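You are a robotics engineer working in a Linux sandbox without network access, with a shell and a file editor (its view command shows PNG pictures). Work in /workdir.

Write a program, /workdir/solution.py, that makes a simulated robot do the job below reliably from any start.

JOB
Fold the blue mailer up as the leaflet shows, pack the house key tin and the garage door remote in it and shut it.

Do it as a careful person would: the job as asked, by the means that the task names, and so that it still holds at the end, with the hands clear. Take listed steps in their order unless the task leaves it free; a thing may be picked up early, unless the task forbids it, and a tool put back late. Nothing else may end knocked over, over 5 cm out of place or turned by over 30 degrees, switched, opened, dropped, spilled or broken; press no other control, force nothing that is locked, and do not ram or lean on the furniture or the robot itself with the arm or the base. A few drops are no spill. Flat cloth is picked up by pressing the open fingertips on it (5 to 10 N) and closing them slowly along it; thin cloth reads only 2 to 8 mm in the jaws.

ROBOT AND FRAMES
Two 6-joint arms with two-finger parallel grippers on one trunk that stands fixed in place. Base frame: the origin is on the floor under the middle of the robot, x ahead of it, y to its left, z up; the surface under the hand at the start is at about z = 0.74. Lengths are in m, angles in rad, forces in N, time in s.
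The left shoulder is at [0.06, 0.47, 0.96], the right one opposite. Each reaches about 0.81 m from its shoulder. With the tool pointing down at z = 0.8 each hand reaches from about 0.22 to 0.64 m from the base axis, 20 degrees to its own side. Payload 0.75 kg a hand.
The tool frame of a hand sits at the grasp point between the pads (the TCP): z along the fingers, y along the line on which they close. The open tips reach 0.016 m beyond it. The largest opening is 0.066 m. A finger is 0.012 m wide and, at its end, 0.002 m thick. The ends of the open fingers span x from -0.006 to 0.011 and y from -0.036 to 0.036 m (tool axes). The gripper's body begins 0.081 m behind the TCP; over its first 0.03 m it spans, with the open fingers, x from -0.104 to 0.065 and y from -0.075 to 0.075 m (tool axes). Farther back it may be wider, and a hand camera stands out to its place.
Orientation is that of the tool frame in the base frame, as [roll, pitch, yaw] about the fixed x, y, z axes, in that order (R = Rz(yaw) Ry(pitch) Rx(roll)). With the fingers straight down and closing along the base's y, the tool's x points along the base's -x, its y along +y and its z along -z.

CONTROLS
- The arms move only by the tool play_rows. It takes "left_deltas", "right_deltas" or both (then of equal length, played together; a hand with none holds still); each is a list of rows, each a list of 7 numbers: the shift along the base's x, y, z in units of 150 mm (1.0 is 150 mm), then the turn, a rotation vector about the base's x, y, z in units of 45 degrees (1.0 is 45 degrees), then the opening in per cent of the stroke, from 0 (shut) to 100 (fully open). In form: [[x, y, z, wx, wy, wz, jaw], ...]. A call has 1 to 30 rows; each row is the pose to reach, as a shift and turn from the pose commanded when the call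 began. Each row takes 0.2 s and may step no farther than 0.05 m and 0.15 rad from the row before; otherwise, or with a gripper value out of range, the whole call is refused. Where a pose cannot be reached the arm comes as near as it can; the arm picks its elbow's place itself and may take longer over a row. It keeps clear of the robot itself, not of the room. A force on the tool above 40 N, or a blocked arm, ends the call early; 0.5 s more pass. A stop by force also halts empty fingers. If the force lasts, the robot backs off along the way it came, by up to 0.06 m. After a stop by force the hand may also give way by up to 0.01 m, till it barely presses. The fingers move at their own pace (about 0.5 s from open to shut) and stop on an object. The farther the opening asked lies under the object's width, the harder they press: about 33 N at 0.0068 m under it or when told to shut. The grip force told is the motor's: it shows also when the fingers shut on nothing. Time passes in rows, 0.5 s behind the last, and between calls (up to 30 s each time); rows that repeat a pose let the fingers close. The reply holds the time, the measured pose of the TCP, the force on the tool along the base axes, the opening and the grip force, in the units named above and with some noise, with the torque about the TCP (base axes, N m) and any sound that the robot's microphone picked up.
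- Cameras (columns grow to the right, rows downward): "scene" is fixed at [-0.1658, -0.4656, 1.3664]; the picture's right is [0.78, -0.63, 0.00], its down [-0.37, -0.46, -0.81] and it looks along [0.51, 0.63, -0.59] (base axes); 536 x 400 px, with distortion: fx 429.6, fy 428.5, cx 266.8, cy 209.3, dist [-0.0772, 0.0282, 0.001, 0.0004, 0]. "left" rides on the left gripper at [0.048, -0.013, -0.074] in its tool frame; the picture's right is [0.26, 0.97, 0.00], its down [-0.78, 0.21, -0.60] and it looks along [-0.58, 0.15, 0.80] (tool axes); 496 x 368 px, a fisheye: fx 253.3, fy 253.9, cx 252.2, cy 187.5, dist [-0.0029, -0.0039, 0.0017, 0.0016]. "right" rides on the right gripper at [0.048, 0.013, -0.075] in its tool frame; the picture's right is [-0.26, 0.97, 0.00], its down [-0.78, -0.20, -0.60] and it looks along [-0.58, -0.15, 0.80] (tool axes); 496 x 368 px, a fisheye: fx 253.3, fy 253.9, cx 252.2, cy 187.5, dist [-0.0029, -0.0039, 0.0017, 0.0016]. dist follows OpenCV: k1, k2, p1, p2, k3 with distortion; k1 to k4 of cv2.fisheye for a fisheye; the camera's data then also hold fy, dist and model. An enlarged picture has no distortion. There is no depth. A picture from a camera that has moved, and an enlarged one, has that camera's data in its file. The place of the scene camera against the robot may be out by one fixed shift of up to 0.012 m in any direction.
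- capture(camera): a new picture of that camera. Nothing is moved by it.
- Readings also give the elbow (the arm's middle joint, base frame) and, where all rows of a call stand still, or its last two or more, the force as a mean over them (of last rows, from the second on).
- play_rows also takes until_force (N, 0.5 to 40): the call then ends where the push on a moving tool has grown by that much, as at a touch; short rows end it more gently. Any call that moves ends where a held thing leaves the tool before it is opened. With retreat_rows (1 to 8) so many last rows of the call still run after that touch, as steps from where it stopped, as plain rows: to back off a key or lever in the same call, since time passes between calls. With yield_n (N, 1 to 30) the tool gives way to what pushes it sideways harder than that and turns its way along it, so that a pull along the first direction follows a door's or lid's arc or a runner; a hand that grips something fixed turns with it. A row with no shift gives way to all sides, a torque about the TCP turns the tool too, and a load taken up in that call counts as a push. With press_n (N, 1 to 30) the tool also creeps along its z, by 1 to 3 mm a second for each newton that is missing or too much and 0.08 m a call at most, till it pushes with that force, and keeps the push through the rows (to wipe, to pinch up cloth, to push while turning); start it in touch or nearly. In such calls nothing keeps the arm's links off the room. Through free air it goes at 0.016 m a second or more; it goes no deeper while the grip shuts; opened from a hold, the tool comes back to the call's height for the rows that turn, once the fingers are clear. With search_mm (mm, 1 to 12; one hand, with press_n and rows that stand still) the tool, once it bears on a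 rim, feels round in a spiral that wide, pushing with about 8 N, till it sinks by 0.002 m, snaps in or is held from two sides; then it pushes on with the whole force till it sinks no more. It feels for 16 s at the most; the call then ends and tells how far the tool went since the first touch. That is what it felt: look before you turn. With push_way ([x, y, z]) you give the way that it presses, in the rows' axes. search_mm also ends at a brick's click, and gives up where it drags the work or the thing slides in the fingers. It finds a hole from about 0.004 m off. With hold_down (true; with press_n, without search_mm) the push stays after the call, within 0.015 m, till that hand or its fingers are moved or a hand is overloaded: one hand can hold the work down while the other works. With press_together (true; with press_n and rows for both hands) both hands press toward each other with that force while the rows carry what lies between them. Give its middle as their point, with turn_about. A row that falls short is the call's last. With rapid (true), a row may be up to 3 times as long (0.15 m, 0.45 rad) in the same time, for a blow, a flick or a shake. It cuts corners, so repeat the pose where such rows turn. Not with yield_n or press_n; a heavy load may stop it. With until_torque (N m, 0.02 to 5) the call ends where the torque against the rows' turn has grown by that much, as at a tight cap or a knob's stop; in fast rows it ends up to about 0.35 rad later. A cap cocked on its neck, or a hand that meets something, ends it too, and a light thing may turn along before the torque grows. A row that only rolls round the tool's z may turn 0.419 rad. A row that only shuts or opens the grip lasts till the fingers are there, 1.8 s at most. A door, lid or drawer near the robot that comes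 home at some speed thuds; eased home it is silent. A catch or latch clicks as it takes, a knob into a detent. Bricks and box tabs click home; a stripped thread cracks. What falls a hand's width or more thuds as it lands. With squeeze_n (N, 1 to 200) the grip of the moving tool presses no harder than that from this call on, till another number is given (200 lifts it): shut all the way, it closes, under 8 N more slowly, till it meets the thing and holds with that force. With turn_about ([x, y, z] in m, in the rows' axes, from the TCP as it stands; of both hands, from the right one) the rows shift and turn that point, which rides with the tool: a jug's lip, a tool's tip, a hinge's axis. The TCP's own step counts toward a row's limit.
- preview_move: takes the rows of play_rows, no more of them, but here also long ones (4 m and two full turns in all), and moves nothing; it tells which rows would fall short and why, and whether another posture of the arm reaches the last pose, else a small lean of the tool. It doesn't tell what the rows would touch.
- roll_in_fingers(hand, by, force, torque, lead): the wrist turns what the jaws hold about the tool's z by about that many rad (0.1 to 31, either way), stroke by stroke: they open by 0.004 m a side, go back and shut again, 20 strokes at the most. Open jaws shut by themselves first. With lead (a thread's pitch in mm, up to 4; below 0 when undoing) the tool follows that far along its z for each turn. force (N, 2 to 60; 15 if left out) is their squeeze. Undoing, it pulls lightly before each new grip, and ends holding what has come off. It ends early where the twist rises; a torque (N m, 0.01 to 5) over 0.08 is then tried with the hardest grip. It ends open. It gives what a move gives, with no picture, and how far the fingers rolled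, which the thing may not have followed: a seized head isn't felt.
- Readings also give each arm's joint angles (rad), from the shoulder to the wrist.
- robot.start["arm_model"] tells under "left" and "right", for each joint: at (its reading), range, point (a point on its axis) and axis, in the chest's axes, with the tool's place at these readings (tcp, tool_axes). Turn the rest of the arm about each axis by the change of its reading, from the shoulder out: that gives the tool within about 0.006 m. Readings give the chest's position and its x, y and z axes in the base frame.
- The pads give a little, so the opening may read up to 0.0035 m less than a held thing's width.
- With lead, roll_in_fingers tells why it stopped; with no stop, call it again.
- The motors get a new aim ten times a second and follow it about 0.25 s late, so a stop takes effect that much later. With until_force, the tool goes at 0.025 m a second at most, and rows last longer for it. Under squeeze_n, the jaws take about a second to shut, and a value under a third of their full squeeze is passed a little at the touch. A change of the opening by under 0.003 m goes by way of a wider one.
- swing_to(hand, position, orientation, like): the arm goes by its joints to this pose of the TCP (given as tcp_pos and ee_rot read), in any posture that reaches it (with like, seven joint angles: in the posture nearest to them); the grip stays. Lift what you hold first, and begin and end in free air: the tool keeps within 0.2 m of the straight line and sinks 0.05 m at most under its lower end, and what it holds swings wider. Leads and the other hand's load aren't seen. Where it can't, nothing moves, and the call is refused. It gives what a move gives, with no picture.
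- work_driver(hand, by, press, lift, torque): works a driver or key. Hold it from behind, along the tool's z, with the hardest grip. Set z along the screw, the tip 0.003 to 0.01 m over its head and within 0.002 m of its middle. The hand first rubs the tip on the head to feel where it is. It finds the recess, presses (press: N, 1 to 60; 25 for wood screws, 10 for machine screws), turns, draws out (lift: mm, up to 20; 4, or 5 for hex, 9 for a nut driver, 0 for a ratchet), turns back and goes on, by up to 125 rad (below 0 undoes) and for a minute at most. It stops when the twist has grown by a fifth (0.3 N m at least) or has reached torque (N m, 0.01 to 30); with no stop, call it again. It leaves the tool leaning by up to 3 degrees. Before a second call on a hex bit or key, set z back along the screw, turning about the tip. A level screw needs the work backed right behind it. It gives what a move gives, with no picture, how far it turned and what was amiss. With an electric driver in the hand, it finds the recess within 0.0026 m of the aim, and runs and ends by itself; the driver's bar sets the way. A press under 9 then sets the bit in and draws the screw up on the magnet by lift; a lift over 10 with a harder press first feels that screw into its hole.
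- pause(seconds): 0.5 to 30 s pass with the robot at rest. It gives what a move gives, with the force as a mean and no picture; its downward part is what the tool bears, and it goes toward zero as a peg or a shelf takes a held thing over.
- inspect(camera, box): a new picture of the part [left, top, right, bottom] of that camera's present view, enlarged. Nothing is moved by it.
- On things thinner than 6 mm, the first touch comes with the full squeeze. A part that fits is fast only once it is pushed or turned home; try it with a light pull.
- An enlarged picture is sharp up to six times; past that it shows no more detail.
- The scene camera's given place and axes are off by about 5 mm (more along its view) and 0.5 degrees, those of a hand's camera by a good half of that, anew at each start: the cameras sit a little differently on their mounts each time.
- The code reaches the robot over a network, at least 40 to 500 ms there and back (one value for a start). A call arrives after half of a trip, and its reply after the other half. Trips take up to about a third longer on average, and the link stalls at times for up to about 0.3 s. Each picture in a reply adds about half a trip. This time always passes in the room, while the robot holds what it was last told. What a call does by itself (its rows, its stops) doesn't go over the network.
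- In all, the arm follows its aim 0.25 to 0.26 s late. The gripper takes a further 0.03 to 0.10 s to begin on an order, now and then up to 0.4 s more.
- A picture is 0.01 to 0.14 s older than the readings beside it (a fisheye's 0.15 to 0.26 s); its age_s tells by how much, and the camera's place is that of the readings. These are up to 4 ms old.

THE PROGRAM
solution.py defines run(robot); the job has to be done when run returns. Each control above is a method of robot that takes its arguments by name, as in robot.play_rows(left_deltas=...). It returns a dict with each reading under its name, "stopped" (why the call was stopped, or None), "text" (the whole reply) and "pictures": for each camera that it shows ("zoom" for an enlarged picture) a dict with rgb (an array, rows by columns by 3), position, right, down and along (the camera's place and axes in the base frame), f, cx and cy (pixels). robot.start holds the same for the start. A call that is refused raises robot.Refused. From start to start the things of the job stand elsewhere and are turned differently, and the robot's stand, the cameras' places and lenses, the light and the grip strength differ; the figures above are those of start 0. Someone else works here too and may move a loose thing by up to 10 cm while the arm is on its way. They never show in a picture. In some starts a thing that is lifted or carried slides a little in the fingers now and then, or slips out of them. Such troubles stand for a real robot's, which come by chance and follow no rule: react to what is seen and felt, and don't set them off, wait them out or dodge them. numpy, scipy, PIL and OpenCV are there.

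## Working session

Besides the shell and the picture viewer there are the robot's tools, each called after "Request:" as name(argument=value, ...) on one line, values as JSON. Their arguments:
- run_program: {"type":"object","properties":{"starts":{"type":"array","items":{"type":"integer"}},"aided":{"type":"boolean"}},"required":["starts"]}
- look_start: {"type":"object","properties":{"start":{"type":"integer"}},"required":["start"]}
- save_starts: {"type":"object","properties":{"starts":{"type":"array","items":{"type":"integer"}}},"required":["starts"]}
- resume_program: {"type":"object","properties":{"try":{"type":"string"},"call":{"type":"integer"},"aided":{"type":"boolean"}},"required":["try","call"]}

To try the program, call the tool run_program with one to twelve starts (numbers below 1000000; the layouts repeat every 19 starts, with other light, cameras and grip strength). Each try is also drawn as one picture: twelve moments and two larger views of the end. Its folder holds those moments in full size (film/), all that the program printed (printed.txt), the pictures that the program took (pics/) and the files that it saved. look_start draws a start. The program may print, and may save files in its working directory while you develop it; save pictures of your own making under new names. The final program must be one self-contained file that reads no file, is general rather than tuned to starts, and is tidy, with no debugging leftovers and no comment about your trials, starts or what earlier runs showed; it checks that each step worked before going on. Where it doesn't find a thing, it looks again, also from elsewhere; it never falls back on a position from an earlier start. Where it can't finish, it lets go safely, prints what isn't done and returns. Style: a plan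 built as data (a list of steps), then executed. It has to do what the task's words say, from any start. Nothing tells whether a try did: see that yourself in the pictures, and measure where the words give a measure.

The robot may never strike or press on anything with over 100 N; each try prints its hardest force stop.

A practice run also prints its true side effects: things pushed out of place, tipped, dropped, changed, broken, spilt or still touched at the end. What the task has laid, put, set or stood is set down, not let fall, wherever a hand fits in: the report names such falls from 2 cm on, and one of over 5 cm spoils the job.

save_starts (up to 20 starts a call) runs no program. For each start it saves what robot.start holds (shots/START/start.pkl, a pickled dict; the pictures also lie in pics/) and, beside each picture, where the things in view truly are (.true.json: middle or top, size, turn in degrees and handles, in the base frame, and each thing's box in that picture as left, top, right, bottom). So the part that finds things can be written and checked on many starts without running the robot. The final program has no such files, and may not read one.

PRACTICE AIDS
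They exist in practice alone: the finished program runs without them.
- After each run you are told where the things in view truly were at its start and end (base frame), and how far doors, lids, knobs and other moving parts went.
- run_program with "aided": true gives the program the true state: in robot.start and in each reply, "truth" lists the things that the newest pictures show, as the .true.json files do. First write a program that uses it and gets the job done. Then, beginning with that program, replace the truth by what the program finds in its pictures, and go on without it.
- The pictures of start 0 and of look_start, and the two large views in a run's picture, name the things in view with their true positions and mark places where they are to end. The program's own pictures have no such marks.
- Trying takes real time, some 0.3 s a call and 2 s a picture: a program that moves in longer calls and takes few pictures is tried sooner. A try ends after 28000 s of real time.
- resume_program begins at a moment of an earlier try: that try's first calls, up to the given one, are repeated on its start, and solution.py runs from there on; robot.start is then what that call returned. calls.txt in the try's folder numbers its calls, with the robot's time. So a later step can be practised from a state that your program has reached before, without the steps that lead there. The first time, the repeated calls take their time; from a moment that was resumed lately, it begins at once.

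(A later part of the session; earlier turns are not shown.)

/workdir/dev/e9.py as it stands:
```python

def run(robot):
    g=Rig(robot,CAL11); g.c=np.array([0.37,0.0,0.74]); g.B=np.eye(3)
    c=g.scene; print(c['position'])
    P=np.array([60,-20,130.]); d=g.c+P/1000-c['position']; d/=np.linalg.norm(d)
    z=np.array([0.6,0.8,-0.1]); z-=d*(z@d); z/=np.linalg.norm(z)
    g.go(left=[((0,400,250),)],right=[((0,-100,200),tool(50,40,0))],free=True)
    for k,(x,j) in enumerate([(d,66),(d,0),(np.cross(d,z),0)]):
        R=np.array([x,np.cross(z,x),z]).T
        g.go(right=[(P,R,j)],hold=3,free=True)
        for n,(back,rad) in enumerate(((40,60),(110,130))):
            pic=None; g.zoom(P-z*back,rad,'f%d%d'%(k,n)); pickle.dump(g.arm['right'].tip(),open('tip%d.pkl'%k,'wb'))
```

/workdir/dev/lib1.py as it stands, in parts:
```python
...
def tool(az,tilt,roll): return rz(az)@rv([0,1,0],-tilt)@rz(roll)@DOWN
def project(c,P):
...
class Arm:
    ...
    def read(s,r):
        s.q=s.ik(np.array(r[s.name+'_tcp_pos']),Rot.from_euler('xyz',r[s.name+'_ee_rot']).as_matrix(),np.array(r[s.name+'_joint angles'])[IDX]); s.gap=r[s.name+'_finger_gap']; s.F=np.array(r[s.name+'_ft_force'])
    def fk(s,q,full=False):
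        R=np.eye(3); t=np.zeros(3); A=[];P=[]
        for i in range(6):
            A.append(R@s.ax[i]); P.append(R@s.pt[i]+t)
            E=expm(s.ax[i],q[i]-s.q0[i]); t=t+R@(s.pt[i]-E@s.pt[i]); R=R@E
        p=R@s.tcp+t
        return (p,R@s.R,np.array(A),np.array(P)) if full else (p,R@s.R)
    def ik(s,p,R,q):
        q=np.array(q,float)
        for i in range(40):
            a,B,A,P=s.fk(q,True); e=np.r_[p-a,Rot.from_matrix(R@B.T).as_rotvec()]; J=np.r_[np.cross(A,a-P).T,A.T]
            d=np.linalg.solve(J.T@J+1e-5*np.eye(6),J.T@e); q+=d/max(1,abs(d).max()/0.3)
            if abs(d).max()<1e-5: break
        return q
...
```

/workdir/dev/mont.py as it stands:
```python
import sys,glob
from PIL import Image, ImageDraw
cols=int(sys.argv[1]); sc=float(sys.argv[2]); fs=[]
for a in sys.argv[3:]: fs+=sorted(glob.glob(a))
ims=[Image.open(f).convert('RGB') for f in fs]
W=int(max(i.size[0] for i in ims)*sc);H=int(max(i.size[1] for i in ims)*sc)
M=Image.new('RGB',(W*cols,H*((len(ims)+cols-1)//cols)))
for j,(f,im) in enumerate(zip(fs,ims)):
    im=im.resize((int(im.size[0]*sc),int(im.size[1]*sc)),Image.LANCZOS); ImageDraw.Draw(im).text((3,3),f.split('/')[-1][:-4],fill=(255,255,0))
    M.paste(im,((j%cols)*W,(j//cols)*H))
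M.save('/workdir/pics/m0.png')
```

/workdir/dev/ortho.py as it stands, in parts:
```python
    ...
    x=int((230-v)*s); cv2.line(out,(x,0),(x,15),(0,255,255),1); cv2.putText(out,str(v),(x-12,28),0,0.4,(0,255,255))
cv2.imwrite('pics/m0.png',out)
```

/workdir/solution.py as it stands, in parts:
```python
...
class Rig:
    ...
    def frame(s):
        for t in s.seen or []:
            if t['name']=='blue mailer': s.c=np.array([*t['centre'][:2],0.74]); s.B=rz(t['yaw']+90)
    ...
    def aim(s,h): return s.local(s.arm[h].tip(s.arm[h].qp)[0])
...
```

Request:
run_program(starts=[11], aided=true)

```text
start 11: the program crashed; ended at 3 s after 1 calls; force stops 0; side effects: none; picture: runs/018_start11/film.png
truly, at the start (base frame, m): blue mailer middle [0.37, 0.053, 0.741], turned -97.0 degrees; house key tin middle [0.443, 0.358, 0.748], turned 157.0 degrees; blue mailer inside top [0.373, 0.052, 0.743], turned -97.0 degrees; garage door remote middle [0.381, -0.262, 0.748], turned -5.0 degrees; blue mailer right wall top middle [0.353, -0.091, 0.741], turned to -0.0 degrees (shut 90.0, open 0.0); blue mailer right outer wall middle [0.356, -0.059, 0.741], turned to -0.0 degrees (shut 90.0, open 0.0); blue mailer right inner wall middle [0.349, -0.122, 0.741], turned to -0.0 degrees (shut 90.0, open 0.0); blue mailer right front ear middle [0.284, -0.038, 0.741], turned to -0.0 degrees (shut 90.0, open 0.0); blue mailer right back ear middle [0.431, -0.055, 0.741], turned to 0.0 degrees (shut 90.0, open 0.0); blue mailer front wall middle [0.295, 0.062, 0.741], turned to 0.0 degrees (shut 90.0, open 0.0); blue mailer back wall middle [0.445, 0.044, 0.741], turned to -0.0 degrees (shut 90.0, open 0.0); blue mailer right lid wing middle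 [0.507, -0.057, 0.741], turned to 0.0 degrees (shut 90.0, open 0.0); blue mailer lid middle [0.518, 0.035, 0.741], turned to -0.0 degrees (shut 90.0, open 0.0); blue mailer left front ear middle [0.308, 0.161, 0.741], turned to -0.0 degrees (shut 90.0, open 0.0); blue mailer left outer wall middle [0.383, 0.164, 0.741], turned to -0.0 degrees (shut 90.0, open 0.0); blue mailer left wall top middle [0.387, 0.197, 0.741], turned to -0.0 degrees (shut 90.0, open 0.0)
truly, at the end (base frame, m): blue mailer middle [0.37, 0.053, 0.741], turned -97.0 degrees; house key tin middle [0.443, 0.358, 0.748], turned 157.0 degrees; blue mailer inside top [0.373, 0.052, 0.743], turned -97.0 degrees; garage door remote middle [0.381, -0.262, 0.748], turned -5.0 degrees; blue mailer right inner wall middle [0.349, -0.122, 0.741], turned to -0.0 degrees (shut 90.0, open 0.0); blue mailer right wall top middle [0.353, -0.091, 0.741], turned to -0.0 degrees (shut 90.0, open 0.0); blue mailer right outer wall middle [0.356, -0.059, 0.741], turned to -0.0 degrees (shut 90.0, open 0.0); blue mailer right back ear middle [0.431, -0.055, 0.741], turned to 0.0 degrees (shut 90.0, open 0.0); blue mailer right front ear middle [0.284, -0.038, 0.741], turned to -0.0 degrees (shut 90.0, open 0.0); blue mailer right lid wing middle [0.507, -0.057, 0.741], turned to 0.0 degrees (shut 90.0, open 0.0); blue mailer back wall middle [0.445, 0.044, 0.741], turned to -0.0 degrees (shut 90.0, open 0.0); blue mailer front wall middle [0.295, 0.062, 0.741], turned to 0.0 degrees (shut 90.0, open 0.0); blue mailer lid middle [0.518, 0.035, 0.741], turned to -0.0 degrees (shut 90.0, open 0.0); blue mailer left inner wall middle [0.39, 0.228, 0.741], turned to -0.0 degrees (shut 90.0, open 0.0); blue mailer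 left wall top middle [0.387, 0.197, 0.741], turned to -0.0 degrees (shut 90.0, open 0.0); blue mailer tuck flap middle [0.588, 0.027, 0.741], turned to -0.0 degrees (shut 90.0, open 0.0)
truly, parts that move: blue mailer right wall top turns from 90 (shut) to 0 (open) degrees: -0 at the start, -0 to -0 on the way, -0 at the end; blue mailer right outer wall turns from 90 (shut) to 0 (open) degrees: -0 at the start, -0 to -0 on the way, -0 at the end; blue mailer right inner wall turns from 90 (shut) to 0 (open) degrees: -0 at the start, -0 to -0 on the way, -0 at the end; blue mailer right front ear turns from 90 (shut) to 0 (open) degrees: -0 at the start, -0 to -0 on the way, -0 at the end; blue mailer right back ear turns from 90 (shut) to 0 (open) degrees: 0 at the start, 0 to 0 on the way, 0 at the end; blue mailer front wall turns from 90 (shut) to 0 (open) degrees: 0 at the start, 0 to 0 on the way, 0 at the end; blue mailer back wall turns from 90 (shut) to 0 (open) degrees: -0 at the start, -0 to -0 on the way, -0 at the end; blue mailer right lid wing turns from 90 (shut) to 0 (open) degrees: 0 at the start, 0 to 0 on the way, 0 at the end
[ 0.2004 -0.0947  1.7241]
Traceback (most recent call last):
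  File "solution.py", line 131, in run
    g.go(right=[(P,R,j)],hold=3,free=True)
    ~~~~^^^^^^^^^^^^^^^^^^^^^^^^^^^^^^^^^^
  File "solution.py", line 68, in go
    P={h:s.path(s.arm[h],w,step,turn) for h,w in (('left',left),('right',right)) if w}
         ~~~~~~^^^^^^^^^^^^^^^^^^^^^^
  File "solution.py", line 64, in path
    if (q<a.lim[:,0]).any() or (q>a.lim[:,1]).any(): raise RuntimeError('limit %s %s'%(a.name,np.degrees(q)))
                                                     ^^^^^^^^^^^^^^^^^^^^^^^^^^^^^^^^^^^^^^^^^^^^^^^^^^^^^^^^
RuntimeError: limit right [  48.167    12.2908  123.962   175.3102   18.734  -176.6277]
```

```bash
cd /workdir; cat > dev/dry1.py <<'EOF'
import sys,pickle,numpy as np,os,runpy
os.makedirs('/tmp/dry',exist_ok=True)
M=runpy.run_path('/workdir/solution.py'); os.chdir('/tmp/dry')
from scipy.spatial.transform import Rotation as Rot
class Mock:
    def __init__(s):
        s.start=pickle.load(open('/workdir/shots/11/start.pkl','rb')); s.r=dict(s.start,text='',stopped=None)
        s.arm={h:M['Arm'](h,s.start,s.start['arm_model'],[0]*6) for h in ('left','right')}
    def play_rows(s,**k):
        s.r=dict(s.r)
        for h,a in s.arm.items():
            if h+'_deltas' in k:
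                p0,R0=a.fk(a.q)
                for w in k[h+'_deltas']:
                    p=p0+np.array(w[:3])*.15; R=Rot.from_rotvec(np.array(w[3:6])*np.pi/4).as_matrix()@R0; a.q=a.ik(p,R,a.q)
                s.r[h+'_tcp_pos']=p; s.r[h+'_ee_rot']=Rot.from_matrix(R).as_euler('xyz'); s.r[h+'_joint angles']=np.insert(a.q,2,0); print('   ',h,np.degrees(a.q).round())
        return s.r
    def inspect(s,**k): return dict(s.r,pictures={'zoom':s.start['pictures']['scene']})
    def capture(s,**k): return s.r
    def pause(s,**k): return s.r
m=Mock(); print(np.degrees(m.arm['left'].lim).round().tolist()); M['run'](m)
EOF
python3 - <<'EOF'
s=open('/workdir/dev/e9.py').read()
s=s.replace("P=np.array([60,-20,130.])","P=np.array([100,50,90.])").replace("z=np.array([0.6,0.8,-0.1])","z=np.array([0.3,0.95,-0.1])").replace("[(d,66),(d,0),(np.cross(d,z),0)]","[(d,66),(d,0),(np.cross(d,z),0)]").replace("((0,-100,200),tool(50,40,0))","((60,-20,150),tool(70,40,0))")
open('/workdir/dev/e9.py','w').write(s)
EOF
cat dev/lib1.py dev/e9.py > solution.py; python3 dev/dry1.py
```

```text
[[-175.0, 175.0], [-104.0, 70.0], [2.0, 178.0], [-175.0, 175.0], [-105.0, 126.0], [-175.0, 175.0]]
[ 0.2004 -0.0947  1.7241]
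    left [ 15.  -6. 107.  -2.  77.  16.]
    right [ 43.  28.  90.  38.  30. -51.]
    right [  40.   67.   77.  146.   75. -173.]
   f00  []
   f01  []
    right [  39.   67.   75.  145.   73. -172.]
   f10  []
   f11  []Traceback (most recent call last):
  File "/workdir/dev/dry1.py", line 21, in <module>
    m=Mock(); print(np.degrees(m.arm['left'].lim).round().tolist()); M['run'](m)
                                                                     ~~~~~~~~^^^
  File "/workdir/solution.py", line 131, in run
    g.go(right=[(P,R,j)],hold=3,free=True)
    ~~~~^^^^^^^^^^^^^^^^^^^^^^^^^^^^^^^^^^
  File "/workdir/solution.py", line 68, in go
    P={h:s.path(s.arm[h],w,step,turn) for h,w in (('left',left),('right',right)) if w}
         ~~~~~~^^^^^^^^^^^^^^^^^^^^^^
  File "/workdir/solution.py", line 64, in path
    if (q<a.lim[:,0]).any() or (q>a.lim[:,1]).any(): raise RuntimeError('limit %s %s'%(a.name,np.degrees(q)))
                                                     ^^^^^^^^^^^^^^^^^^^^^^^^^^^^^^^^^^^^^^^^^^^^^^^^^^^^^^^^
RuntimeError: limit right [  39.3068   67.0785   75.4475  144.7388   73.4493 -177.2575]
```

```bash
cd /workdir; sed -i 's/(np.cross(d,z),0)/(np.cross(z,d),0)/' dev/e9.py; cat dev/lib1.py dev/e9.py > solution.py; python3 dev/dry1.py | tail -4
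```

```text
   f11  []
    right [ 41.  66.  77. 147.  74. -83.]
   f20  []
   f21  []
```

Request:
run_program(starts=[11], aided=true)

```text
start 11: the program ran to its end; ended at 15 s after 10 calls; force stops 0; side effects: keybox right dust is still touched; picture: runs/019_start11/film.png
truly, at the start (base frame, m): blue mailer middle [0.37, 0.053, 0.741], turned -97.0 degrees; house key tin middle [0.443, 0.358, 0.748], turned 157.0 degrees; blue mailer inside top [0.373, 0.052, 0.743], turned -97.0 degrees; garage door remote middle [0.381, -0.262, 0.748], turned -5.0 degrees; blue mailer right wall top middle [0.353, -0.091, 0.741], turned to -0.0 degrees (shut 90.0, open 0.0); blue mailer right outer wall middle [0.356, -0.059, 0.741], turned to -0.0 degrees (shut 90.0, open 0.0); blue mailer right inner wall middle [0.349, -0.122, 0.741], turned to -0.0 degrees (shut 90.0, open 0.0); blue mailer right front ear middle [0.284, -0.038, 0.741], turned to -0.0 degrees (shut 90.0, open 0.0); blue mailer right back ear middle [0.431, -0.055, 0.741], turned to 0.0 degrees (shut 90.0, open 0.0); blue mailer front wall middle [0.295, 0.062, 0.741], turned to 0.0 degrees (shut 90.0, open 0.0); blue mailer back wall middle [0.445, 0.044, 0.741], turned to -0.0 degrees (shut 90.0, open 0.0); blue mailer right lid wing middle [0.507, -0.057, 0.741], turned to 0.0 degrees (shut 90.0, open 0.0); blue mailer lid middle [0.518, 0.035, 0.741], turned to -0.0 degrees (shut 90.0, open 0.0); blue mailer left front ear middle [0.308, 0.161, 0.741], turned to -0.0 degrees (shut 90.0, open 0.0); blue mailer left outer wall middle [0.383, 0.164, 0.741], turned to -0.0 degrees (shut 90.0, open 0.0); blue mailer left wall top middle [0.387, 0.197, 0.741], turned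 to -0.0 degrees (shut 90.0, open 0.0)
truly, at the end (base frame, m): blue mailer middle [0.336, 0.072, 0.742], turned -98.0 degrees; house key tin middle [0.443, 0.358, 0.748], turned 157.0 degrees; blue mailer inside top [0.34, 0.072, 0.743], turned -98.0 degrees; garage door remote middle [0.381, -0.262, 0.748], turned -5.0 degrees; blue mailer lid middle [0.484, 0.052, 0.742], turned to 0.0 degrees (shut 90.0, open 0.0); blue mailer back wall middle [0.411, 0.062, 0.742], turned to -0.0 degrees (shut 90.0, open 0.0); blue mailer right lid wing middle [0.471, -0.04, 0.741], turned to -0.0 degrees (shut 90.0, open 0.0); blue mailer tuck flap middle [0.553, 0.042, 0.742], turned to 0.0 degrees (shut 90.0, open 0.0); blue mailer right back ear middle [0.395, -0.037, 0.742], turned to 0.1 degrees (shut 90.0, open 0.0); blue mailer left lid wing middle [0.496, 0.144, 0.742], turned to 0.0 degrees (shut 90.0, open 0.0); blue mailer left back ear middle [0.423, 0.161, 0.742], turned to 0.0 degrees (shut 90.0, open 0.0); blue mailer right outer wall middle [0.32, -0.039, 0.742], turned to 0.0 degrees (shut 90.0, open 0.0); blue mailer right wall top middle [0.316, -0.071, 0.742], turned to 0.0 degrees (shut 90.0, open 0.0); blue mailer left outer wall middle [0.351, 0.184, 0.742], turned to 0.0 degrees (shut 90.0, open 0.0); blue mailer right inner wall middle [0.312, -0.102, 0.742], turned to -0.0 degrees (shut 90.0, open 0.0); blue mailer front wall middle [0.261, 0.083, 0.742], turned to 0.0 degrees (shut 90.0, open 0.0)
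truly, parts that move: blue mailer right wall top turns from 90 (shut) to 0 (open) degrees: -0 at the start, -0 to -0 on the way, 0 at the end; blue mailer right outer wall turns from 90 (shut) to 0 (open) degrees: -0 at the start, -0 to -0 on the way, 0 at the end; blue mailer right inner wall turns from 90 (shut) to 0 (open) degrees: -0 at the start, -0 to -0 on the way, -0 at the end; blue mailer right front ear turns from 90 (shut) to 0 (open) degrees: -0 at the start, -0 to -0 on the way, -0 at the end; blue mailer right back ear turns from 90 (shut) to 0 (open) degrees: 0 at the start, 0 to 0.1 on the way, 0.1 at the end; blue mailer front wall turns from 90 (shut) to 0 (open) degrees: 0 at the start, 0 to 0 on the way, 0 at the end; blue mailer back wall turns from 90 (shut) to 0 (open) degrees: -0 at the start, -0 to -0 on the way, -0 at the end; blue mailer right lid wing turns from 90 (shut) to 0 (open) degrees: 0 at the start, 0 to 0 on the way, -0 at the end
[ 0.2004 -0.0947  1.7241]
   f00  [([0.37, 0.053, 0.741], -97.0, 0)]
   f01  [([0.37, 0.053, 0.741], -97.0, 0)]
   f10  [([0.37, 0.053, 0.741], -97.0, 0)]
   f11  [([0.37, 0.053, 0.741], -97.0, 0)]
   f20  [([0.336, 0.072, 0.742], -98.0, 0)]
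   f21  [([0.336, 0.072, 0.742], -98.0, 0)]
```

```bash
cd /workdir; cat > /tmp/sil.py <<'EOF'
exec(open('/workdir/dev/lib1.py').read())
d='runs/019_start11/'; out=[]
for k,n,S,(a0,a1,b0,b1) in [(0,0,4.5,(-70,70,-100,10)),(2,0,4.5,(-70,70,-100,10)),(1,1,2.25,(-140,140,-230,10)),(2,1,2.25,(-140,140,-230,10))]:
    pic,r,t=pickle.load(open(d+'f%d%d.pkl'%(k,n),'rb')); p,R=pickle.load(open(d+'tip%d.pkl'%k,'rb'))
    A,B=np.meshgrid(np.arange(a0,a1,1/S),np.arange(b0,b1,1/S)); ax=R[:,1] if k<2 else R[:,0]
    uv=project(pic,p+(A[...,None]*ax+B[...,None]*R[:,2])/1000).astype('f4')
    im=cv2.remap(pic['rgb'][...,::-1],uv[...,0],uv[...,1],cv2.INTER_CUBIC); im=(255*(im/255.)**0.6).astype('u1').copy()
    st=10 if S>3 else 20
    for a in range(a0,a1,st):
        x=int((a-a0)*S); im[:,x]=im[:,x]*0.6+np.array([0,100,0]); 
        if a%(2*st)==0: cv2.putText(im,str(a),(x+1,10),0,0.35,(0,0,255))
    for b in range(b0//st*st+st,b1,st):
        y=int((b-b0)*S); im[y]=im[y]*0.6+np.array([0,100,0]); cv2.putText(im,str(-b),(1,y-1),0,0.35,(0,0,255))
    out.append(im)
cv2.imwrite('pics/m0.png',np.vstack([np.hstack(out[:2]),np.hstack(out[2:])]))
EOF
python3 /tmp/sil.py
```

```text
(no output)
```

View /workdir/pics/m0.png

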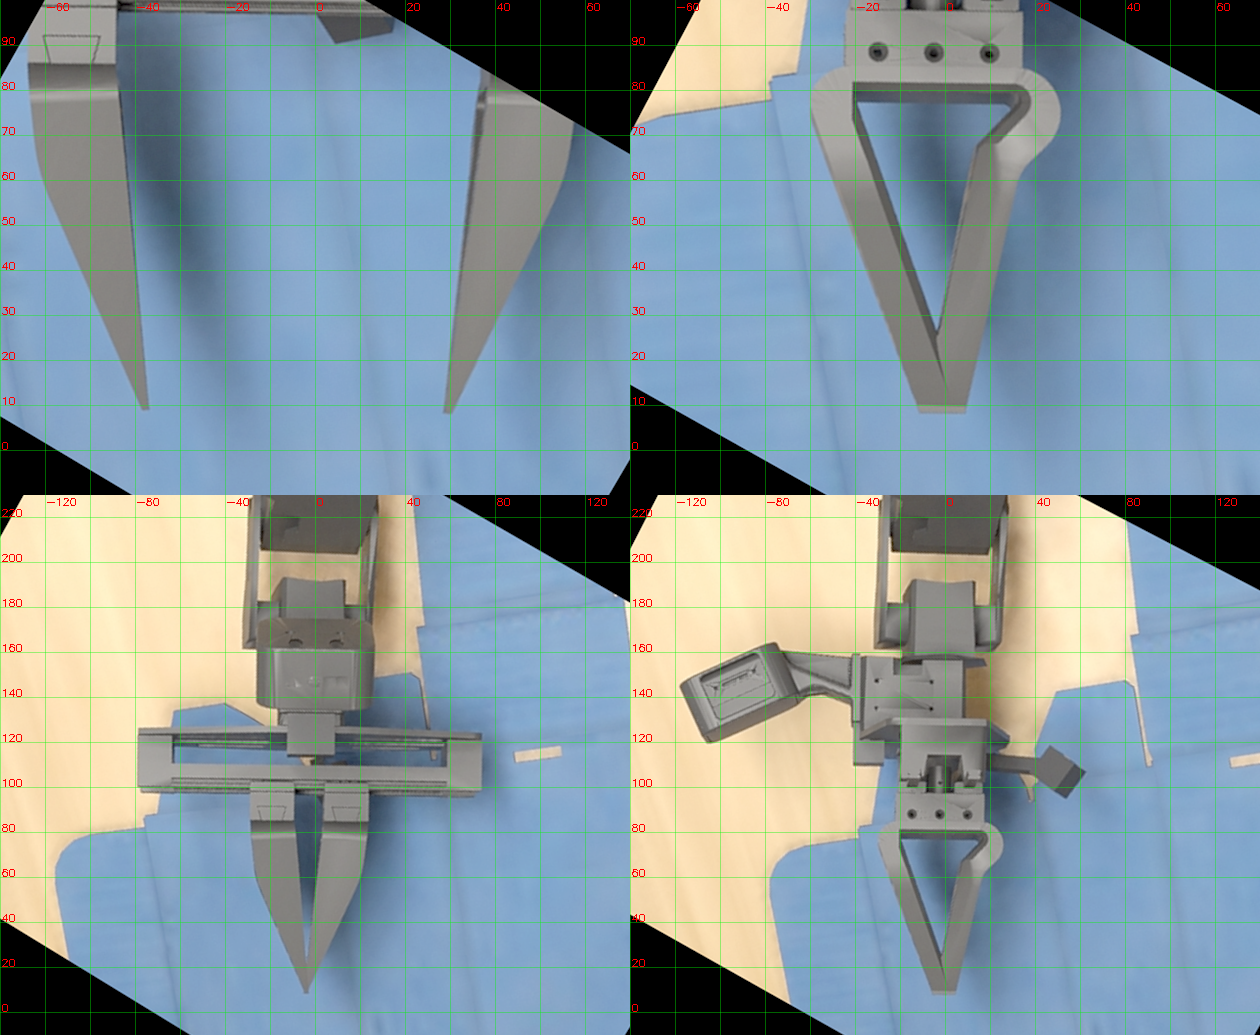

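```bash
cd /workdir
python3 dev/mont.py 3 0.8 shots/11/pics/000_scene.png shots/3/pics/000_scene.png shots/5/pics/000_scene.png shots/7/pics/000_scene.png shots/9/pics/000_scene.png shots/14/pics/000_scene.png; python3 - <<'EOF'
import json
for n in range(19):
    T={}
    for c in ('scene','left','right'):
        t=json.load(open(f'shots/{n}/pics/000_{c}.true.json')); t=t if isinstance(t,list) else t.get('things',t)
        for x in t: T[x['name']]=x
    print(n,' | '.join('%s %.2f %.2f %s'%(k[:14],*(v.get('centre') or v['top'])[:2],int(v.get('yaw',0))+90*(k=='blue mailer')) for k,v in T.items() if 'mailer ' not in k))
EOF
```

```text
0 blue mailer 0.34 0.08 -20 | house key tin 0.43 0.40 -69 | garage door re 0.29 -0.23 130
1 blue mailer 0.41 0.06 -62 | house key tin 0.47 0.30 161 | garage door re 0.37 -0.28 -37
2 blue mailer 0.39 0.11 36 | house key tin 0.39 0.44 -40 | garage door re 0.48 -0.29 120
3 blue mailer 0.36 0.05 -26 | house key tin 0.37 0.32 -155 | garage door re 0.38 -0.26 91
4 blue mailer 0.39 -0.00 45 | house key tin 0.45 0.30 156 | garage door re 0.40 -0.26 -177
5 blue mailer 0.31 0.11 14 | house key tin 0.42 0.46 177 | garage door re 0.35 -0.24 40
6 blue mailer 0.41 0.11 21 | house key tin 0.48 0.46 179 | garage door re 0.53 -0.26 33
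7 blue mailer 0.36 0.11 -23 | house key tin 0.49 0.29 -102 | garage door re 0.46 -0.24 4
8 blue mailer 0.42 0.10 24 | house key tin 0.51 0.34 42 | garage door re 0.45 -0.24 59
9 blue mailer 0.34 0.10 28 | house key tin 0.36 0.40 -152 | garage door re 0.46 -0.23 -95
10 blue mailer 0.41 0.12 -3 | house key tin 0.37 0.36 -38 | garage door re 0.40 -0.26 34
11 blue mailer 0.37 0.05 -7 | house key tin 0.44 0.36 157 | garage door re 0.38 -0.26 -5
12 blue mailer 0.37 0.03 21 | house key tin 0.40 0.36 -164 | garage door re 0.35 -0.28 49
13 blue mailer 0.43 0.09 36 | house key tin 0.44 0.32 135 | garage door re 0.43 -0.27 -106
14 blue mailer 0.41 0.17 16 | house key tin 0.39 0.43 95 | garage door re 0.37 -0.28 -129
15 blue mailer 0.39 0.04 18 | house key tin 0.39 0.43 -29 | garage door re 0.45 -0.24 -80
16 blue mailer 0.41 0.12 -49 | house key tin 0.45 0.31 -60 | garage door re 0.32 -0.26 -159
17 blue mailer 0.39 0.03 27 | house key tin 0.51 0.36 -81 | garage door re 0.36 -0.32 147
18 blue mailer 0.42 0.03 24 | house key tin 0.37 0.34 126 | garage door re 0.38 -0.23 14
```

View /workdir/pics/m0.png

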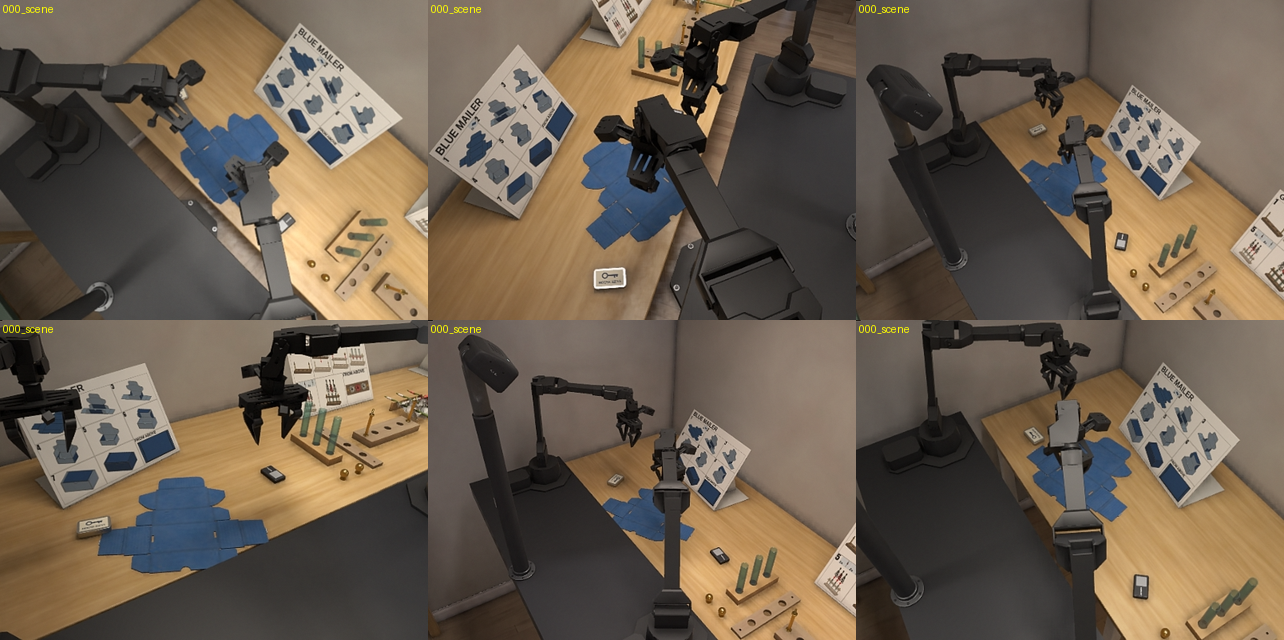

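```bash
cd /workdir; mkdir -p src; cat > src/a_geom.py <<'EOF'
import cv2
import numpy as np
from scipy.ndimage import map_coordinates
from scipy.optimize import least_squares
from scipy.spatial.transform import Rotation

# Lengths are in mm and angles in degrees, except for joint angles (rad).
# World: the robot's base frame with z = 0 on the table.
# Mailer frame: origin under the middle of its base, u toward the lid, v to the left.
TABLE = np.array([0.0, 0.0, 740.0])
HANDS = ("left", "right")


class Trouble(Exception):
    """A step did not work."""


# ---------------------------------------------------------------- geometry

def vec(*x):
    return np.array(x, float)


def heading(az):
    return vec(np.cos(np.radians(az)), np.sin(np.radians(az)), 0)


def rodrigues(w):
    return cv2.Rodrigues(np.asarray(w, float))[0]


def rotvec(R):
    return Rotation.from_matrix(R).as_rotvec()


def spin(axis, angle):
    return rodrigues(np.asarray(axis, float) * np.radians(angle))


def rz(angle):
    return spin((0, 0, 1), angle)


def wrap(angle):
    return (angle + 180) % 360 - 180


def tool(face, *leans):
    """Fingers down, hand camera on the side `face`; each (azimuth, angle) leans the tips that way."""
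    R = rz(face) @ np.diag([1.0, -1.0, -1.0])
    for az, angle in leans:
        R = spin(heading(az - 90), angle) @ R
    return R


def between(tip, R, way, gap):
    """Where the middle between the fingertips is when the finger that closes along `way` is at `tip`."""
    return np.asarray(tip, float) + R[:, 1] * np.sign(R[:, 1] @ way) * gap / 2


# ---------------------------------------------------------------- the mailer

def mirrored(half):
    return half + [(u, -v) for u, v in half[::-1] if v]


def build_panels():
    """name: (parent, a point on its crease, the azimuth in which it lies from there, outline on the flat blank)"""
    panels = {
        "base": (None, (0, 0), 0, mirrored([(-46.5, 83.2), (46.5, 83.2)])),
        "front": ("base", (-46.5, 0), 180, mirrored(
            [(-93, 0), (-94.5, 5.5), (-98.5, 9.5), (-104.3, 11), (-104.3, 80.8), (-46.5, 80.8)])),
        "back": ("base", (46.5, 0), 0, mirrored([(46.5, 80.8), (104.4, 80.8)])),
        "lid": ("back", (104.4, 0), 0, mirrored([(104.4, 72), (194.4, 72)])),
        "flap": ("lid", (194.4, 0), 0, mirrored(
            [(194.4, 67.3), (223.7, 67.3), (232, 65.4), (239.6, 61), (244.3, 53.7), (246, 45.5)])),
    }
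    ear = [(102.3, 80.8), (101, 97.5), (86.5, 122.2), (53.5, 122.2), (49.7, 118), (49.7, 80.8)]
    sides = {
        "front ear": ("front", 80.8, [(-u, v) for u, v in ear]),
        "back ear": ("back", 80.8, ear),
        "outer": ("base", 83.2, [(-48, 83.2), (-48, 141.5), (48, 141.5), (48, 83.2)]),
        "top": ("%s outer", 141.5, [(-44.2, 141.5), (-44, 148.2), (44, 148.2), (44.2, 141.5)]),
        "inner": ("%s top", 148.2, [(-44, 148.2), (-41, 204), (41, 204), (44, 148.2)]),
        "wing": ("lid", 72, [(107.3, 72), (108.3, 80.7), (111.3, 88), (117, 96.4), (125, 104.7), (134, 113),
                             (144.7, 120.8), (170, 120.8), (187.3, 72)]),
    }
    for side, s in (("left", 1), ("right", -1)):
        for name, (parent, crease, outline) in sides.items():
            panels[side + " " + name] = (parent.replace("%s", side), (0, s * crease), 90 * s,
                                         [(u, s * v) for u, v in outline])
    return panels


PANELS = build_panels()
CARD = 3.0


def panel_poses(folds):
    """For each panel the turn and shift that take it from the flat blank to its folded place."""
    poses = {"base": (np.eye(3), np.zeros(3))}
    for name, (parent, point, az, _) in PANELS.items():
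        if parent:
            R, t = poses[parent]
            E, pivot = spin(heading(az - 90), folds.get(name, 0.0)), vec(*point, CARD / 2)
            poses[name] = (R @ E, t + R @ (pivot - E @ pivot))
    return poses


def on_arc(name, radius, angle, along):
    """The point of a panel at `radius` from its crease and `along` it, when only that crease is folded."""
    _, point, az, _ = PANELS[name]
    out, a = heading(az), np.radians(angle)
    return vec(*point, CARD / 2) + np.abs(heading(az + 90)) * along + radius * (out * np.cos(a) + vec(0, 0, np.sin(a)))


class Frame:
    """A place and turn on the table."""

    def __init__(self, x=0.0, y=0.0, yaw=0.0):
        self.origin, self.yaw, self.R = vec(x, y, 0), float(yaw), rz(yaw)

    def world(self, p):
        return np.asarray(p, float) @ self.R.T + self.origin

    def local(self, p):
        return (np.asarray(p, float) - self.origin) @ self.R


WORLD = Frame()

EOF
cat > src/b_arm.py <<'EOF'

# ---------------------------------------------------------------- the arms

JOINTS = [0, 1, 3, 4, 5, 6]
PLAY = np.radians([0.27, 1.1, 0.5, 0.4, 0.35, 0.3])   # how far friction keeps each joint behind its aim
TIP = 16.0
WIDE = 66.0


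class Arm:
    """One arm: q is read, `plan` is where it should be, `aim` is what it was told, `bias` the encoders' error."""

    def __init__(self, name, start):
        model, chest = start["arm_model"][name], np.array(start["chest position"])
        self.name = name
        self.rest = np.array(model["at"])[JOINTS]
        self.limits = np.array(model["range"])[JOINTS]
        self.points = (np.array(model["point"])[JOINTS] + chest) * 1000 - TABLE
        self.axes = np.array([a / np.linalg.norm(a) for a in np.array(model["axis"])[JOINTS]])
        self.tcp = (np.array(model["tcp"]) + chest) * 1000 - TABLE
        self.tool = Rotation.from_matrix(np.array(model["tool_axes"]).T).as_matrix()
        self.bias = np.zeros(6)
        self.read(start)
        self.plan, self.aim, self.jaw = self.q.copy(), self.q.copy(), min(WIDE, self.gap)

    def read(self, reply):
        get = lambda key: np.array(reply[self.name + "_" + key])
        self.pose = get("tcp_pos") * 1000 - TABLE, Rotation.from_euler("xyz", get("ee_rot")).as_matrix()
        self.q = self.inverse(*self.pose, get("joint angles")[JOINTS])
        self.gap, self.force, self.grip = get("finger_gap") * 1000, get("ft_force"), get("finger_force")

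    def chain(self, q):
        R, t, axes, points = np.eye(3), np.zeros(3), [], []
        for axis, point, turn in zip(self.axes, self.points, q - self.rest):
            axes.append(R @ axis)
            points.append(R @ point + t)
            E = rodrigues(axis * turn)
            t, R = t + R @ (point - E @ point), R @ E
        return R @ self.tcp + t, R @ self.tool, np.array(axes), np.array(points)

    def forward(self, q):
        return self.chain(q)[:2]

    def inverse(self, p, R, seed):
        q = np.array(seed, float)
        for _ in range(60):
            at, turn, axes, points = self.chain(q)
            J = np.r_[np.cross(axes, at - points).T / 1000, axes.T]
            error = np.r_[(p - at) / 1000, rotvec(R @ turn.T)]
            step = np.linalg.solve(J.T @ J + 1e-5 * np.eye(6), J.T @ error)
            q += step / max(1, abs(step).max() / 0.3)
            if abs(step).max() < 1e-5:
                break
        return q

    def tip(self, q=None):
        """The true place of the middle between the fingertips, and the tool's true axes."""
        p, R = self.forward((self.q if q is None else q) + self.bias)
        return p + R[:, 2] * TIP, R

    def solve(self, p, R, seed=None):
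        """Joint readings for a tip pose: near `seed`, or else in the usual posture."""
        if seed is not None:
            q = self.inverse(p - R[:, 2] * TIP, R, seed + self.bias)
        else:
            way = p - R[:, 2] * 200 - self.points[0]
            q = self.inverse(p - R[:, 2] * TIP, R, vec(np.arctan2(way[1], way[0]), 0.6, 1.3, 0, 0.9, 0))
            if q[4] < 0:
                q[3:] = q[3] + np.pi, -q[4], q[5] + np.pi
            q = (q + np.pi) % (2 * np.pi) - np.pi
        q = q - self.bias
        if np.linalg.norm(self.tip(q)[0] - p) > 0.5 or (q < self.limits[:, 0] + 0.02).any() \
                or (q > self.limits[:, 1] - 0.02).any():
            raise Trouble("the %s hand cannot reach %s (joints %s)" % (self.name, p.round(), np.degrees(q).round()))
        return q

    def line(self, frame, waypoints, step, turn):
        """Rows (joints, opening) along straight lines through (tip, axes, opening); None keeps a value."""
        q, jaw, rows = self.plan, self.jaw, []
        p, R = self.tip(q)
        for waypoint in waypoints:
            to, axes, opening = (*waypoint, None, None)[:3]
            p1 = p if to is None else frame.world(to)
            R1 = R if axes is None else frame.R @ axes
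            jaw1 = jaw if opening is None else opening
            w = rotvec(R1 @ R.T)
            n = max(1, int(np.ceil(max(np.linalg.norm(p1 - p) / step, np.degrees(np.linalg.norm(w)) / turn))))
            for k in np.arange(1, n + 1) / n:
                q = self.solve(p + (p1 - p) * k, rodrigues(w * k) @ R, q)
                rows.append((q, jaw + (jaw1 - jaw) * k))
            p, R, jaw = p1, R1, jaw1
        return rows

    def swing(self, start, p, R, jaw):
        """Rows that go by the joints from `start` to a tip pose."""
        goal = self.solve(p, R)
        for n in range(1, 200):
            path = [start + (goal - start) * k / n for k in range(n + 1)]
            poses = [self.forward(q) for q in path]
            if all(np.linalg.norm(b[0] - a[0]) < 32 and np.linalg.norm(rotvec(b[1] @ a[1].T)) < 0.11
                   for a, b in zip(poses, poses[1:])):
                return [(q, jaw) for q in path[1:]]


class Hands:
    """Moves both arms, leading each joint by its play."""

    def __init__(self, robot):
        self.robot, self.reply = robot, robot.start
        self.arms = {hand: Arm(hand, robot.start) for hand in HANDS}
        self.frame = WORLD
        self.heard = ""

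    def take(self, reply):
        self.reply = reply
        self.heard += reply.get("text", "")
        for arm in self.arms.values():
            arm.read(reply)
        return reply

    def play(self, paths, wait=0, free=False, **options):
        """Plays rows for one or both arms. After a `free` move the arms are taken to be where they were planned."""
        count = max(len(rows) for rows in paths.values()) + wait
        for first in range(0, count, 24):
            deltas = {}
            for hand, rows in paths.items():
                arm = self.arms[hand]
                p0, R0 = arm.forward(arm.aim)
                deltas[hand + "_deltas"] = []
                for k in range(first, min(count, first + 24)):
                    q, arm.jaw = rows[min(k, len(rows) - 1)]
                    arm.aim = q + np.clip(arm.aim - arm.plan + (q - arm.plan) * 6, -PLAY, PLAY)
                    arm.plan = q
                    p, R = arm.forward(arm.aim)
                    row = [*(p - p0) / 150, *rotvec(R @ R0.T) / (np.pi / 4), min(100, arm.jaw / WIDE * 100)]
                    deltas[hand + "_deltas"].append([float(x) for x in row])
            reply = self.take(self.robot.play_rows(**deltas, **options))
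            if reply["stopped"]:
                for hand in paths:
                    arm = self.arms[hand]
                    arm.plan, arm.aim = arm.q.copy(), arm.q.copy()
                raise Trouble(reply["stopped"])
        if free:
            for hand in paths:
                arm = self.arms[hand]
                arm.aim, arm.plan = arm.aim + arm.q - arm.plan, arm.q.copy()

    def go(self, ways, step=20, turn=5, **options):
        """ways: {hand: waypoints in the mailer's frame}"""
        self.play({hand: self.arms[hand].line(self.frame, w, step, turn) for hand, w in ways.items()}, **options)

    def swing(self, poses):
        """poses: {hand: tip poses (tip, axes, opening) in free air, taken in turn}"""
        paths = {}
        for hand, stops in poses.items():
            arm, rows = self.arms[hand], []
            for p, R, jaw in stops:
                rows += arm.swing(rows[-1][0] if rows else arm.plan, self.frame.world(p), self.frame.R @ R, jaw)
            paths[hand] = rows
        self.play(paths, free=True)

    def at(self, hand):
        return self.frame.local(self.arms[hand].tip()[0])

    def planned(self, hand):
        arm = self.arms[hand]
        return self.frame.local(arm.tip(arm.plan)[0])

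    def axes(self, hand):
        return self.frame.R.T @ self.arms[hand].tip()[1]

    def lag(self, hand):
        """How far something holds the tip off its planned place."""
        return self.at(hand) - self.planned(hand)

    def pause(self, seconds):
        self.take(self.robot.pause(seconds=seconds))

EOF
cat > dev/dbg.py <<'EOF'

# ---------------------------------------------------------------- development helpers
import pickle,json
np.set_printoptions(precision=1,suppress=True,linewidth=200)
CAL11={'left':[-0.04,0.91,-0.52,-1.98,3.4,0.28],'right':[1.18,0,0.44,-2.45,-1.6,-0.14]}
def tname(n):
    n=n[12:].replace(' wall top',' top').replace(' wall','').replace('lid wing','wing').replace('tuck ',''); return n
def short(n): return ''.join(w[0] for w in n.split()).upper() if ' ' in n else n
def dproject(c,P):
    d=((P+TABLE)/1000-np.array(c['position']))@np.array([c['right'],c['down'],c['along']]).T
    return np.array([c['f']*d[0]/d[2]+c['cx'],c['f']*d[1]/d[2]+c['cy']])
class Dev(Hands):
    def __init__(s,robot,start=11):
        Hands.__init__(s,robot); s.n=0; s.folds={}; s.seen={}; s.k=0
        for h in HANDS: s.arms[h].bias=np.radians(CAL11[h])
        s.scene=pickle.load(open('/workdir/shots/%d/start.pkl'%start,'rb'))['pictures']['scene']; s.dry=hasattr(robot,'dry')
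        if s.dry: robot.dry=s
        s.truth(robot.start)
    def take(s,r):
        s.n+=1; Hands.take(s,r)
        for w in ('click','thud','crack'):
            if w in r.get('text',''): i=r['text'].find(w); print('   SOUND',s.n,r['text'][max(0,i-40):i+40].replace('\n',' '))
        return r
    def truth(s,r,frame=True):
        s.seen={}
        for t in r.get('truth') or []:
            if t['name']=='blue mailer':
                s.tilt=t['tilt']; s.true=Frame(t['centre'][0]*1000,t['centre'][1]*1000,wrap(t['yaw']+90))
                if frame: s.frame=s.true
                s.seen['base']=0
            elif 'now' in t and 'mailer' in t['name']: s.seen[tname(t['name'])]=t['now']
            else: s.seen[t['name']]=t
        s.folds.update({k:v for k,v in s.seen.items() if k in PANELS})
    def see(s,tag='',P=(0,0,30),rad=170,cam='scene',frame=True,**expect):
        if s.dry:
            s.folds.update({k.replace('_',' '):v for k,v in expect.items()}); return
        if cam=='scene':
            c=s.scene; P=s.frame.world(P); uv=dproject(c,P); k=c['f']*rad/1000/np.linalg.norm((P+TABLE)/1000-c['position'])
            r=s.take(s.robot.inspect(camera='scene',box=[int(x) for x in (max(0,uv[0]-k*1.33),max(0,uv[1]-k),min(536,uv[0]+k*1.33),min(400,uv[1]+k))])); pic=r['pictures']['zoom']
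        else: r=s.take(s.robot.capture(camera=cam)); pic=r['pictures'][cam]
        old=dict(s.folds); s.truth(r,frame); s.k+=1
        name='%02d%s'%(s.k,tag); cv2.imwrite(name+'.png',pic['rgb'][...,::-1])
        if cam!='scene': pickle.dump((pic,{k:v for k,v in r.items() if k!='pictures'}),open(name+'.pkl','wb'))
        t=s.true
        print('#%d'%s.n,name,' '.join('%s=%.0f'%(short(k),v) for k,v in sorted(s.seen.items()) if k in PANELS and abs(v-old.get(k,0))>0.9),('@%.0f,%.0f,%.0f'%(*t.origin[:2],t.yaw)+(' tilt %d'%s.tilt if s.tilt else '')) if 'base' in s.seen else '')
    def show(s,h,tag=''):
        if s.dry: return
        a=s.arms[h]; print('#%d'%s.n,tag,h[0],s.at(h),'lag',s.lag(h),'F',(s.frame.R.T@a.force).round().astype(int),'gap %.1f'%a.gap)
EOF
cat > dev/dry.py <<'EOF'
"""dry run of solution.py with ideal arms; reports clearances"""
import sys,pickle,numpy as np,os,runpy
from scipy.spatial import cKDTree
from scipy.spatial.transform import Rotation as Rot
import cv2
M=runpy.run_path('/workdir/solution.py'); os.makedirs('/tmp/dry',exist_ok=True); os.chdir('/tmp/dry')
def loft(levels,step=4):
    P=[]
    for (d0,*a),(d1,*b) in zip(levels,levels[1:]):
        for k in np.linspace(0,1,int((d1-d0)/step)+2):
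            x0,x1,y0,y1=np.array(a)*(1-k)+np.array(b)*k; d=d0+(d1-d0)*k
            xs=np.linspace(x0,x1,int((x1-x0)/step)+2); ys=np.linspace(y0,y1,int((y1-y0)/step)+2)
            if (d==levels[0][0] or d==levels[-1][0]): P+=[(x,y,-d) for x in xs for y in ys]
            else: P+=[(x,y,-d) for x in xs for y in (y0,y1)]+[(x,y,-d) for x in (x0,x1) for y in ys]
    return np.array(P)
def bx(d0,d1,*a): return loft([(d0,*a),(d1,*a)],7)
FING=loft([(0,-6,6,0,2),(50,-23,21,4.5,22.5),(66,-29,26,6,26),(77,-27,24,7,26),(88,-20,20,7,26)])
def parts(h,jaw):
    fy=-13 if h=='left' else 13
    return {'finger':np.r_[FING+[0,jaw/2,0],(FING+[0,jaw/2,0])*[1,-1,1]],**BODY,'cube':CUBE+[0,fy,0]}
BODY={'bar':np.r_[bx(88,118,-21,21,-76,76),bx(100,120,-37,28,-35,35)],'d405':np.r_[bx(111,155,-117,-68,-24,24),bx(128,150,-68,-40,-12,12)],'wrist':np.r_[bx(100,150,-40,14,-18,18),bx(150,225,-31,31,-31,31)]}
CUBE=np.r_[bx(87,110,40,62,-11,11),bx(98,106,20,40,-4,4)]
def cloud(arm,q,jaw):
    p,R=arm.tip(q); C={k:v@R.T+p for k,v in parts(arm.name,jaw).items()}
    _,_,A,P=arm.chain(q+arm.bias); w=p-R[:,2]*200; e=P[2]; ax=A[3]*np.sign(A[3]@(w-e)); L=(w-e)@ax
    n=np.cross(ax,[0,0,1]); n/=np.linalg.norm(n); m=np.cross(ax,n)
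    C['forearm']=np.array([w-ax*s+32*(n*np.cos(t)+m*np.sin(t)) for s in np.arange(0,L,12) for t in np.arange(0,6.28,0.52)])
    return C
def pdist(P,name,pose):
    R,t=pose; Q=(P-t)@R; dz=abs(Q[:,2]-1.5)-1.5; poly=np.array(M['PANELS'][name][3],float)
    near=(dz<12)&(Q[:,:2]>poly.min(0)-12).all(1)&(Q[:,:2]<poly.max(0)+12).all(1)
    if not near.any(): return 99
    Q=Q[near]; dz=dz[near]; c=poly.astype('f4')
    e=np.array([max(0,-cv2.pointPolygonTest(c,(float(x),float(y)),True)) for x,y in Q[:,:2]])
    return np.where(e>0,np.hypot(e,np.maximum(dz,0)),dz).min()
def clearances(g,Q,J,hands):
    C={h:cloud(g.arms[h],Q[h],J[h]) for h in Q}; out={}; poses=M['panel_poses'](g.folds)
    for h in hands:
        for k,P in C[h].items():
            if k!='finger': out[h[0]+'.'+k+'/table']=P[:,2].min()
            out[h[0]+'.'+k+'/stand']=np.hypot(np.maximum(P[:,0]-180,0),np.maximum(P[:,2]-117,0)).min()-8
            out[h[0]+'.'+k+'/leaflet']=np.hypot(np.maximum((650+P[:,2]*0.35-P[:,0])*0.94,0),np.maximum(abs(P[:,1]-110)-230,0)).min()-8
            L=g.frame.local(P)
            if L[:,2].min()<215:
                for n in poses:
                    if k=='finger' and abs(poses[n][0][2,2]-1)<1e-3 and poses[n][1][2]<1: continue
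                    out[h[0]+'.'+k+'/'+M['short'](n)]=pdist(L,n,poses[n])+(3 if k=='finger' else 0)
    for k,P in C['left'].items():
        T=cKDTree(P)
        for m,S in C['right'].items(): out['l.%s/r.%s'%(k,m)]=min(99,T.query(S,distance_upper_bound=30)[0].min())-8
    return out
class Mock:
    dry=None
    class Refused(Exception): pass
    def __init__(s):
        s.start=pickle.load(open('/workdir/shots/11/start.pkl','rb')); s.r=dict(s.start,text='',stopped=None); s.t=0; s.q=None
    def play_rows(s,**k):
        g=s.dry; s.r=dict(s.r); hs=[h for h in g.arms if h+'_deltas' in k]; n=len(k[hs[0]+'_deltas']); worst={}; s.t+=n*.2+.7
        if s.q is None: s.q={h:a.q.copy() for h,a in g.arms.items()}; s.aim={h:a.q.copy() for h,a in g.arms.items()}; s.j={h:66 for h in g.arms}
        P0={h:g.arms[h].forward(s.aim[h]) for h in hs}; qs={h:[] for h in hs}; last={h:np.zeros(6) for h in hs}
        for i in range(n):
            for h in hs:
                a=g.arms[h]; w=np.array(k[h+'_deltas'][i]); p=P0[h][0]+w[:3]*150; R=Rot.from_rotvec(w[3:6]*np.pi/4).as_matrix()@P0[h][1]
                if np.linalg.norm(w[:3]-last[h][:3])*150>50 or (Rot.from_rotvec(w[3:6]*np.pi/4)*Rot.from_rotvec(last[h][3:6]*np.pi/4).inv()).magnitude()>.15: print('   ROW TOO LONG',h,i)
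                last[h]=w; s.aim[h]=a.inverse(p,R,s.aim[h]); s.q[h]=np.clip(s.q[h],s.aim[h]-M['PLAY'],s.aim[h]+M['PLAY']); s.j[h]=w[6]*.66; qs[h].append(np.degrees(s.q[h]))
            if g.n>=SKIP and (i%2==0 or i==n-1):
                for key,v in clearances(g,s.q,s.j,hs).items():
                    if v<worst.get(key,(99,))[0]: worst[key]=(v,i+1)
        note=''
        for h in hs:
            p,R=g.arms[h].forward(s.q[h]); s.r[h+'_tcp_pos']=(p+M['TABLE'])/1000; s.r[h+'_ee_rot']=Rot.from_matrix(R).as_euler('xyz'); s.r[h+'_joint angles']=np.insert(s.q[h],2,0); s.r[h+'_finger_gap']=s.j[h]/1000
            Q=np.array(qs[h])
            if Q[:,4].min()<16 or abs(Q[:,[3,5]]).max()>163 or Q[:,1].max()>66 or Q[:,2].min()<14: note+=' %s q%s q5min %.0f'%(h[0],Q[-1].round().astype(int),Q[:,4].min())
        bad=' '.join('%s=%.0f@%d'%(k,*v) for k,v in worst.items() if v[0]<4)
        if (bad or note) and g.n>=SKIP:
            f=sys._getframe()
            while f.f_code.co_name in ('play_rows','play','go','swing'): f=f.f_back
            print('#%d %s:%d (%d rows)'%(g.n+1,f.f_code.co_name,f.f_lineno,n),note,bad)
        return s.r
    def pause(s,seconds): s.t+=seconds; return s.r
if __name__=='__main__':
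    SKIP=int(sys.argv[1]) if len(sys.argv)>1 else 0
    m=Mock(); M['run'](m); print('time %.0f s, %d calls'%(m.t,m.dry.n))
EOF
```

```text
(no output)
```

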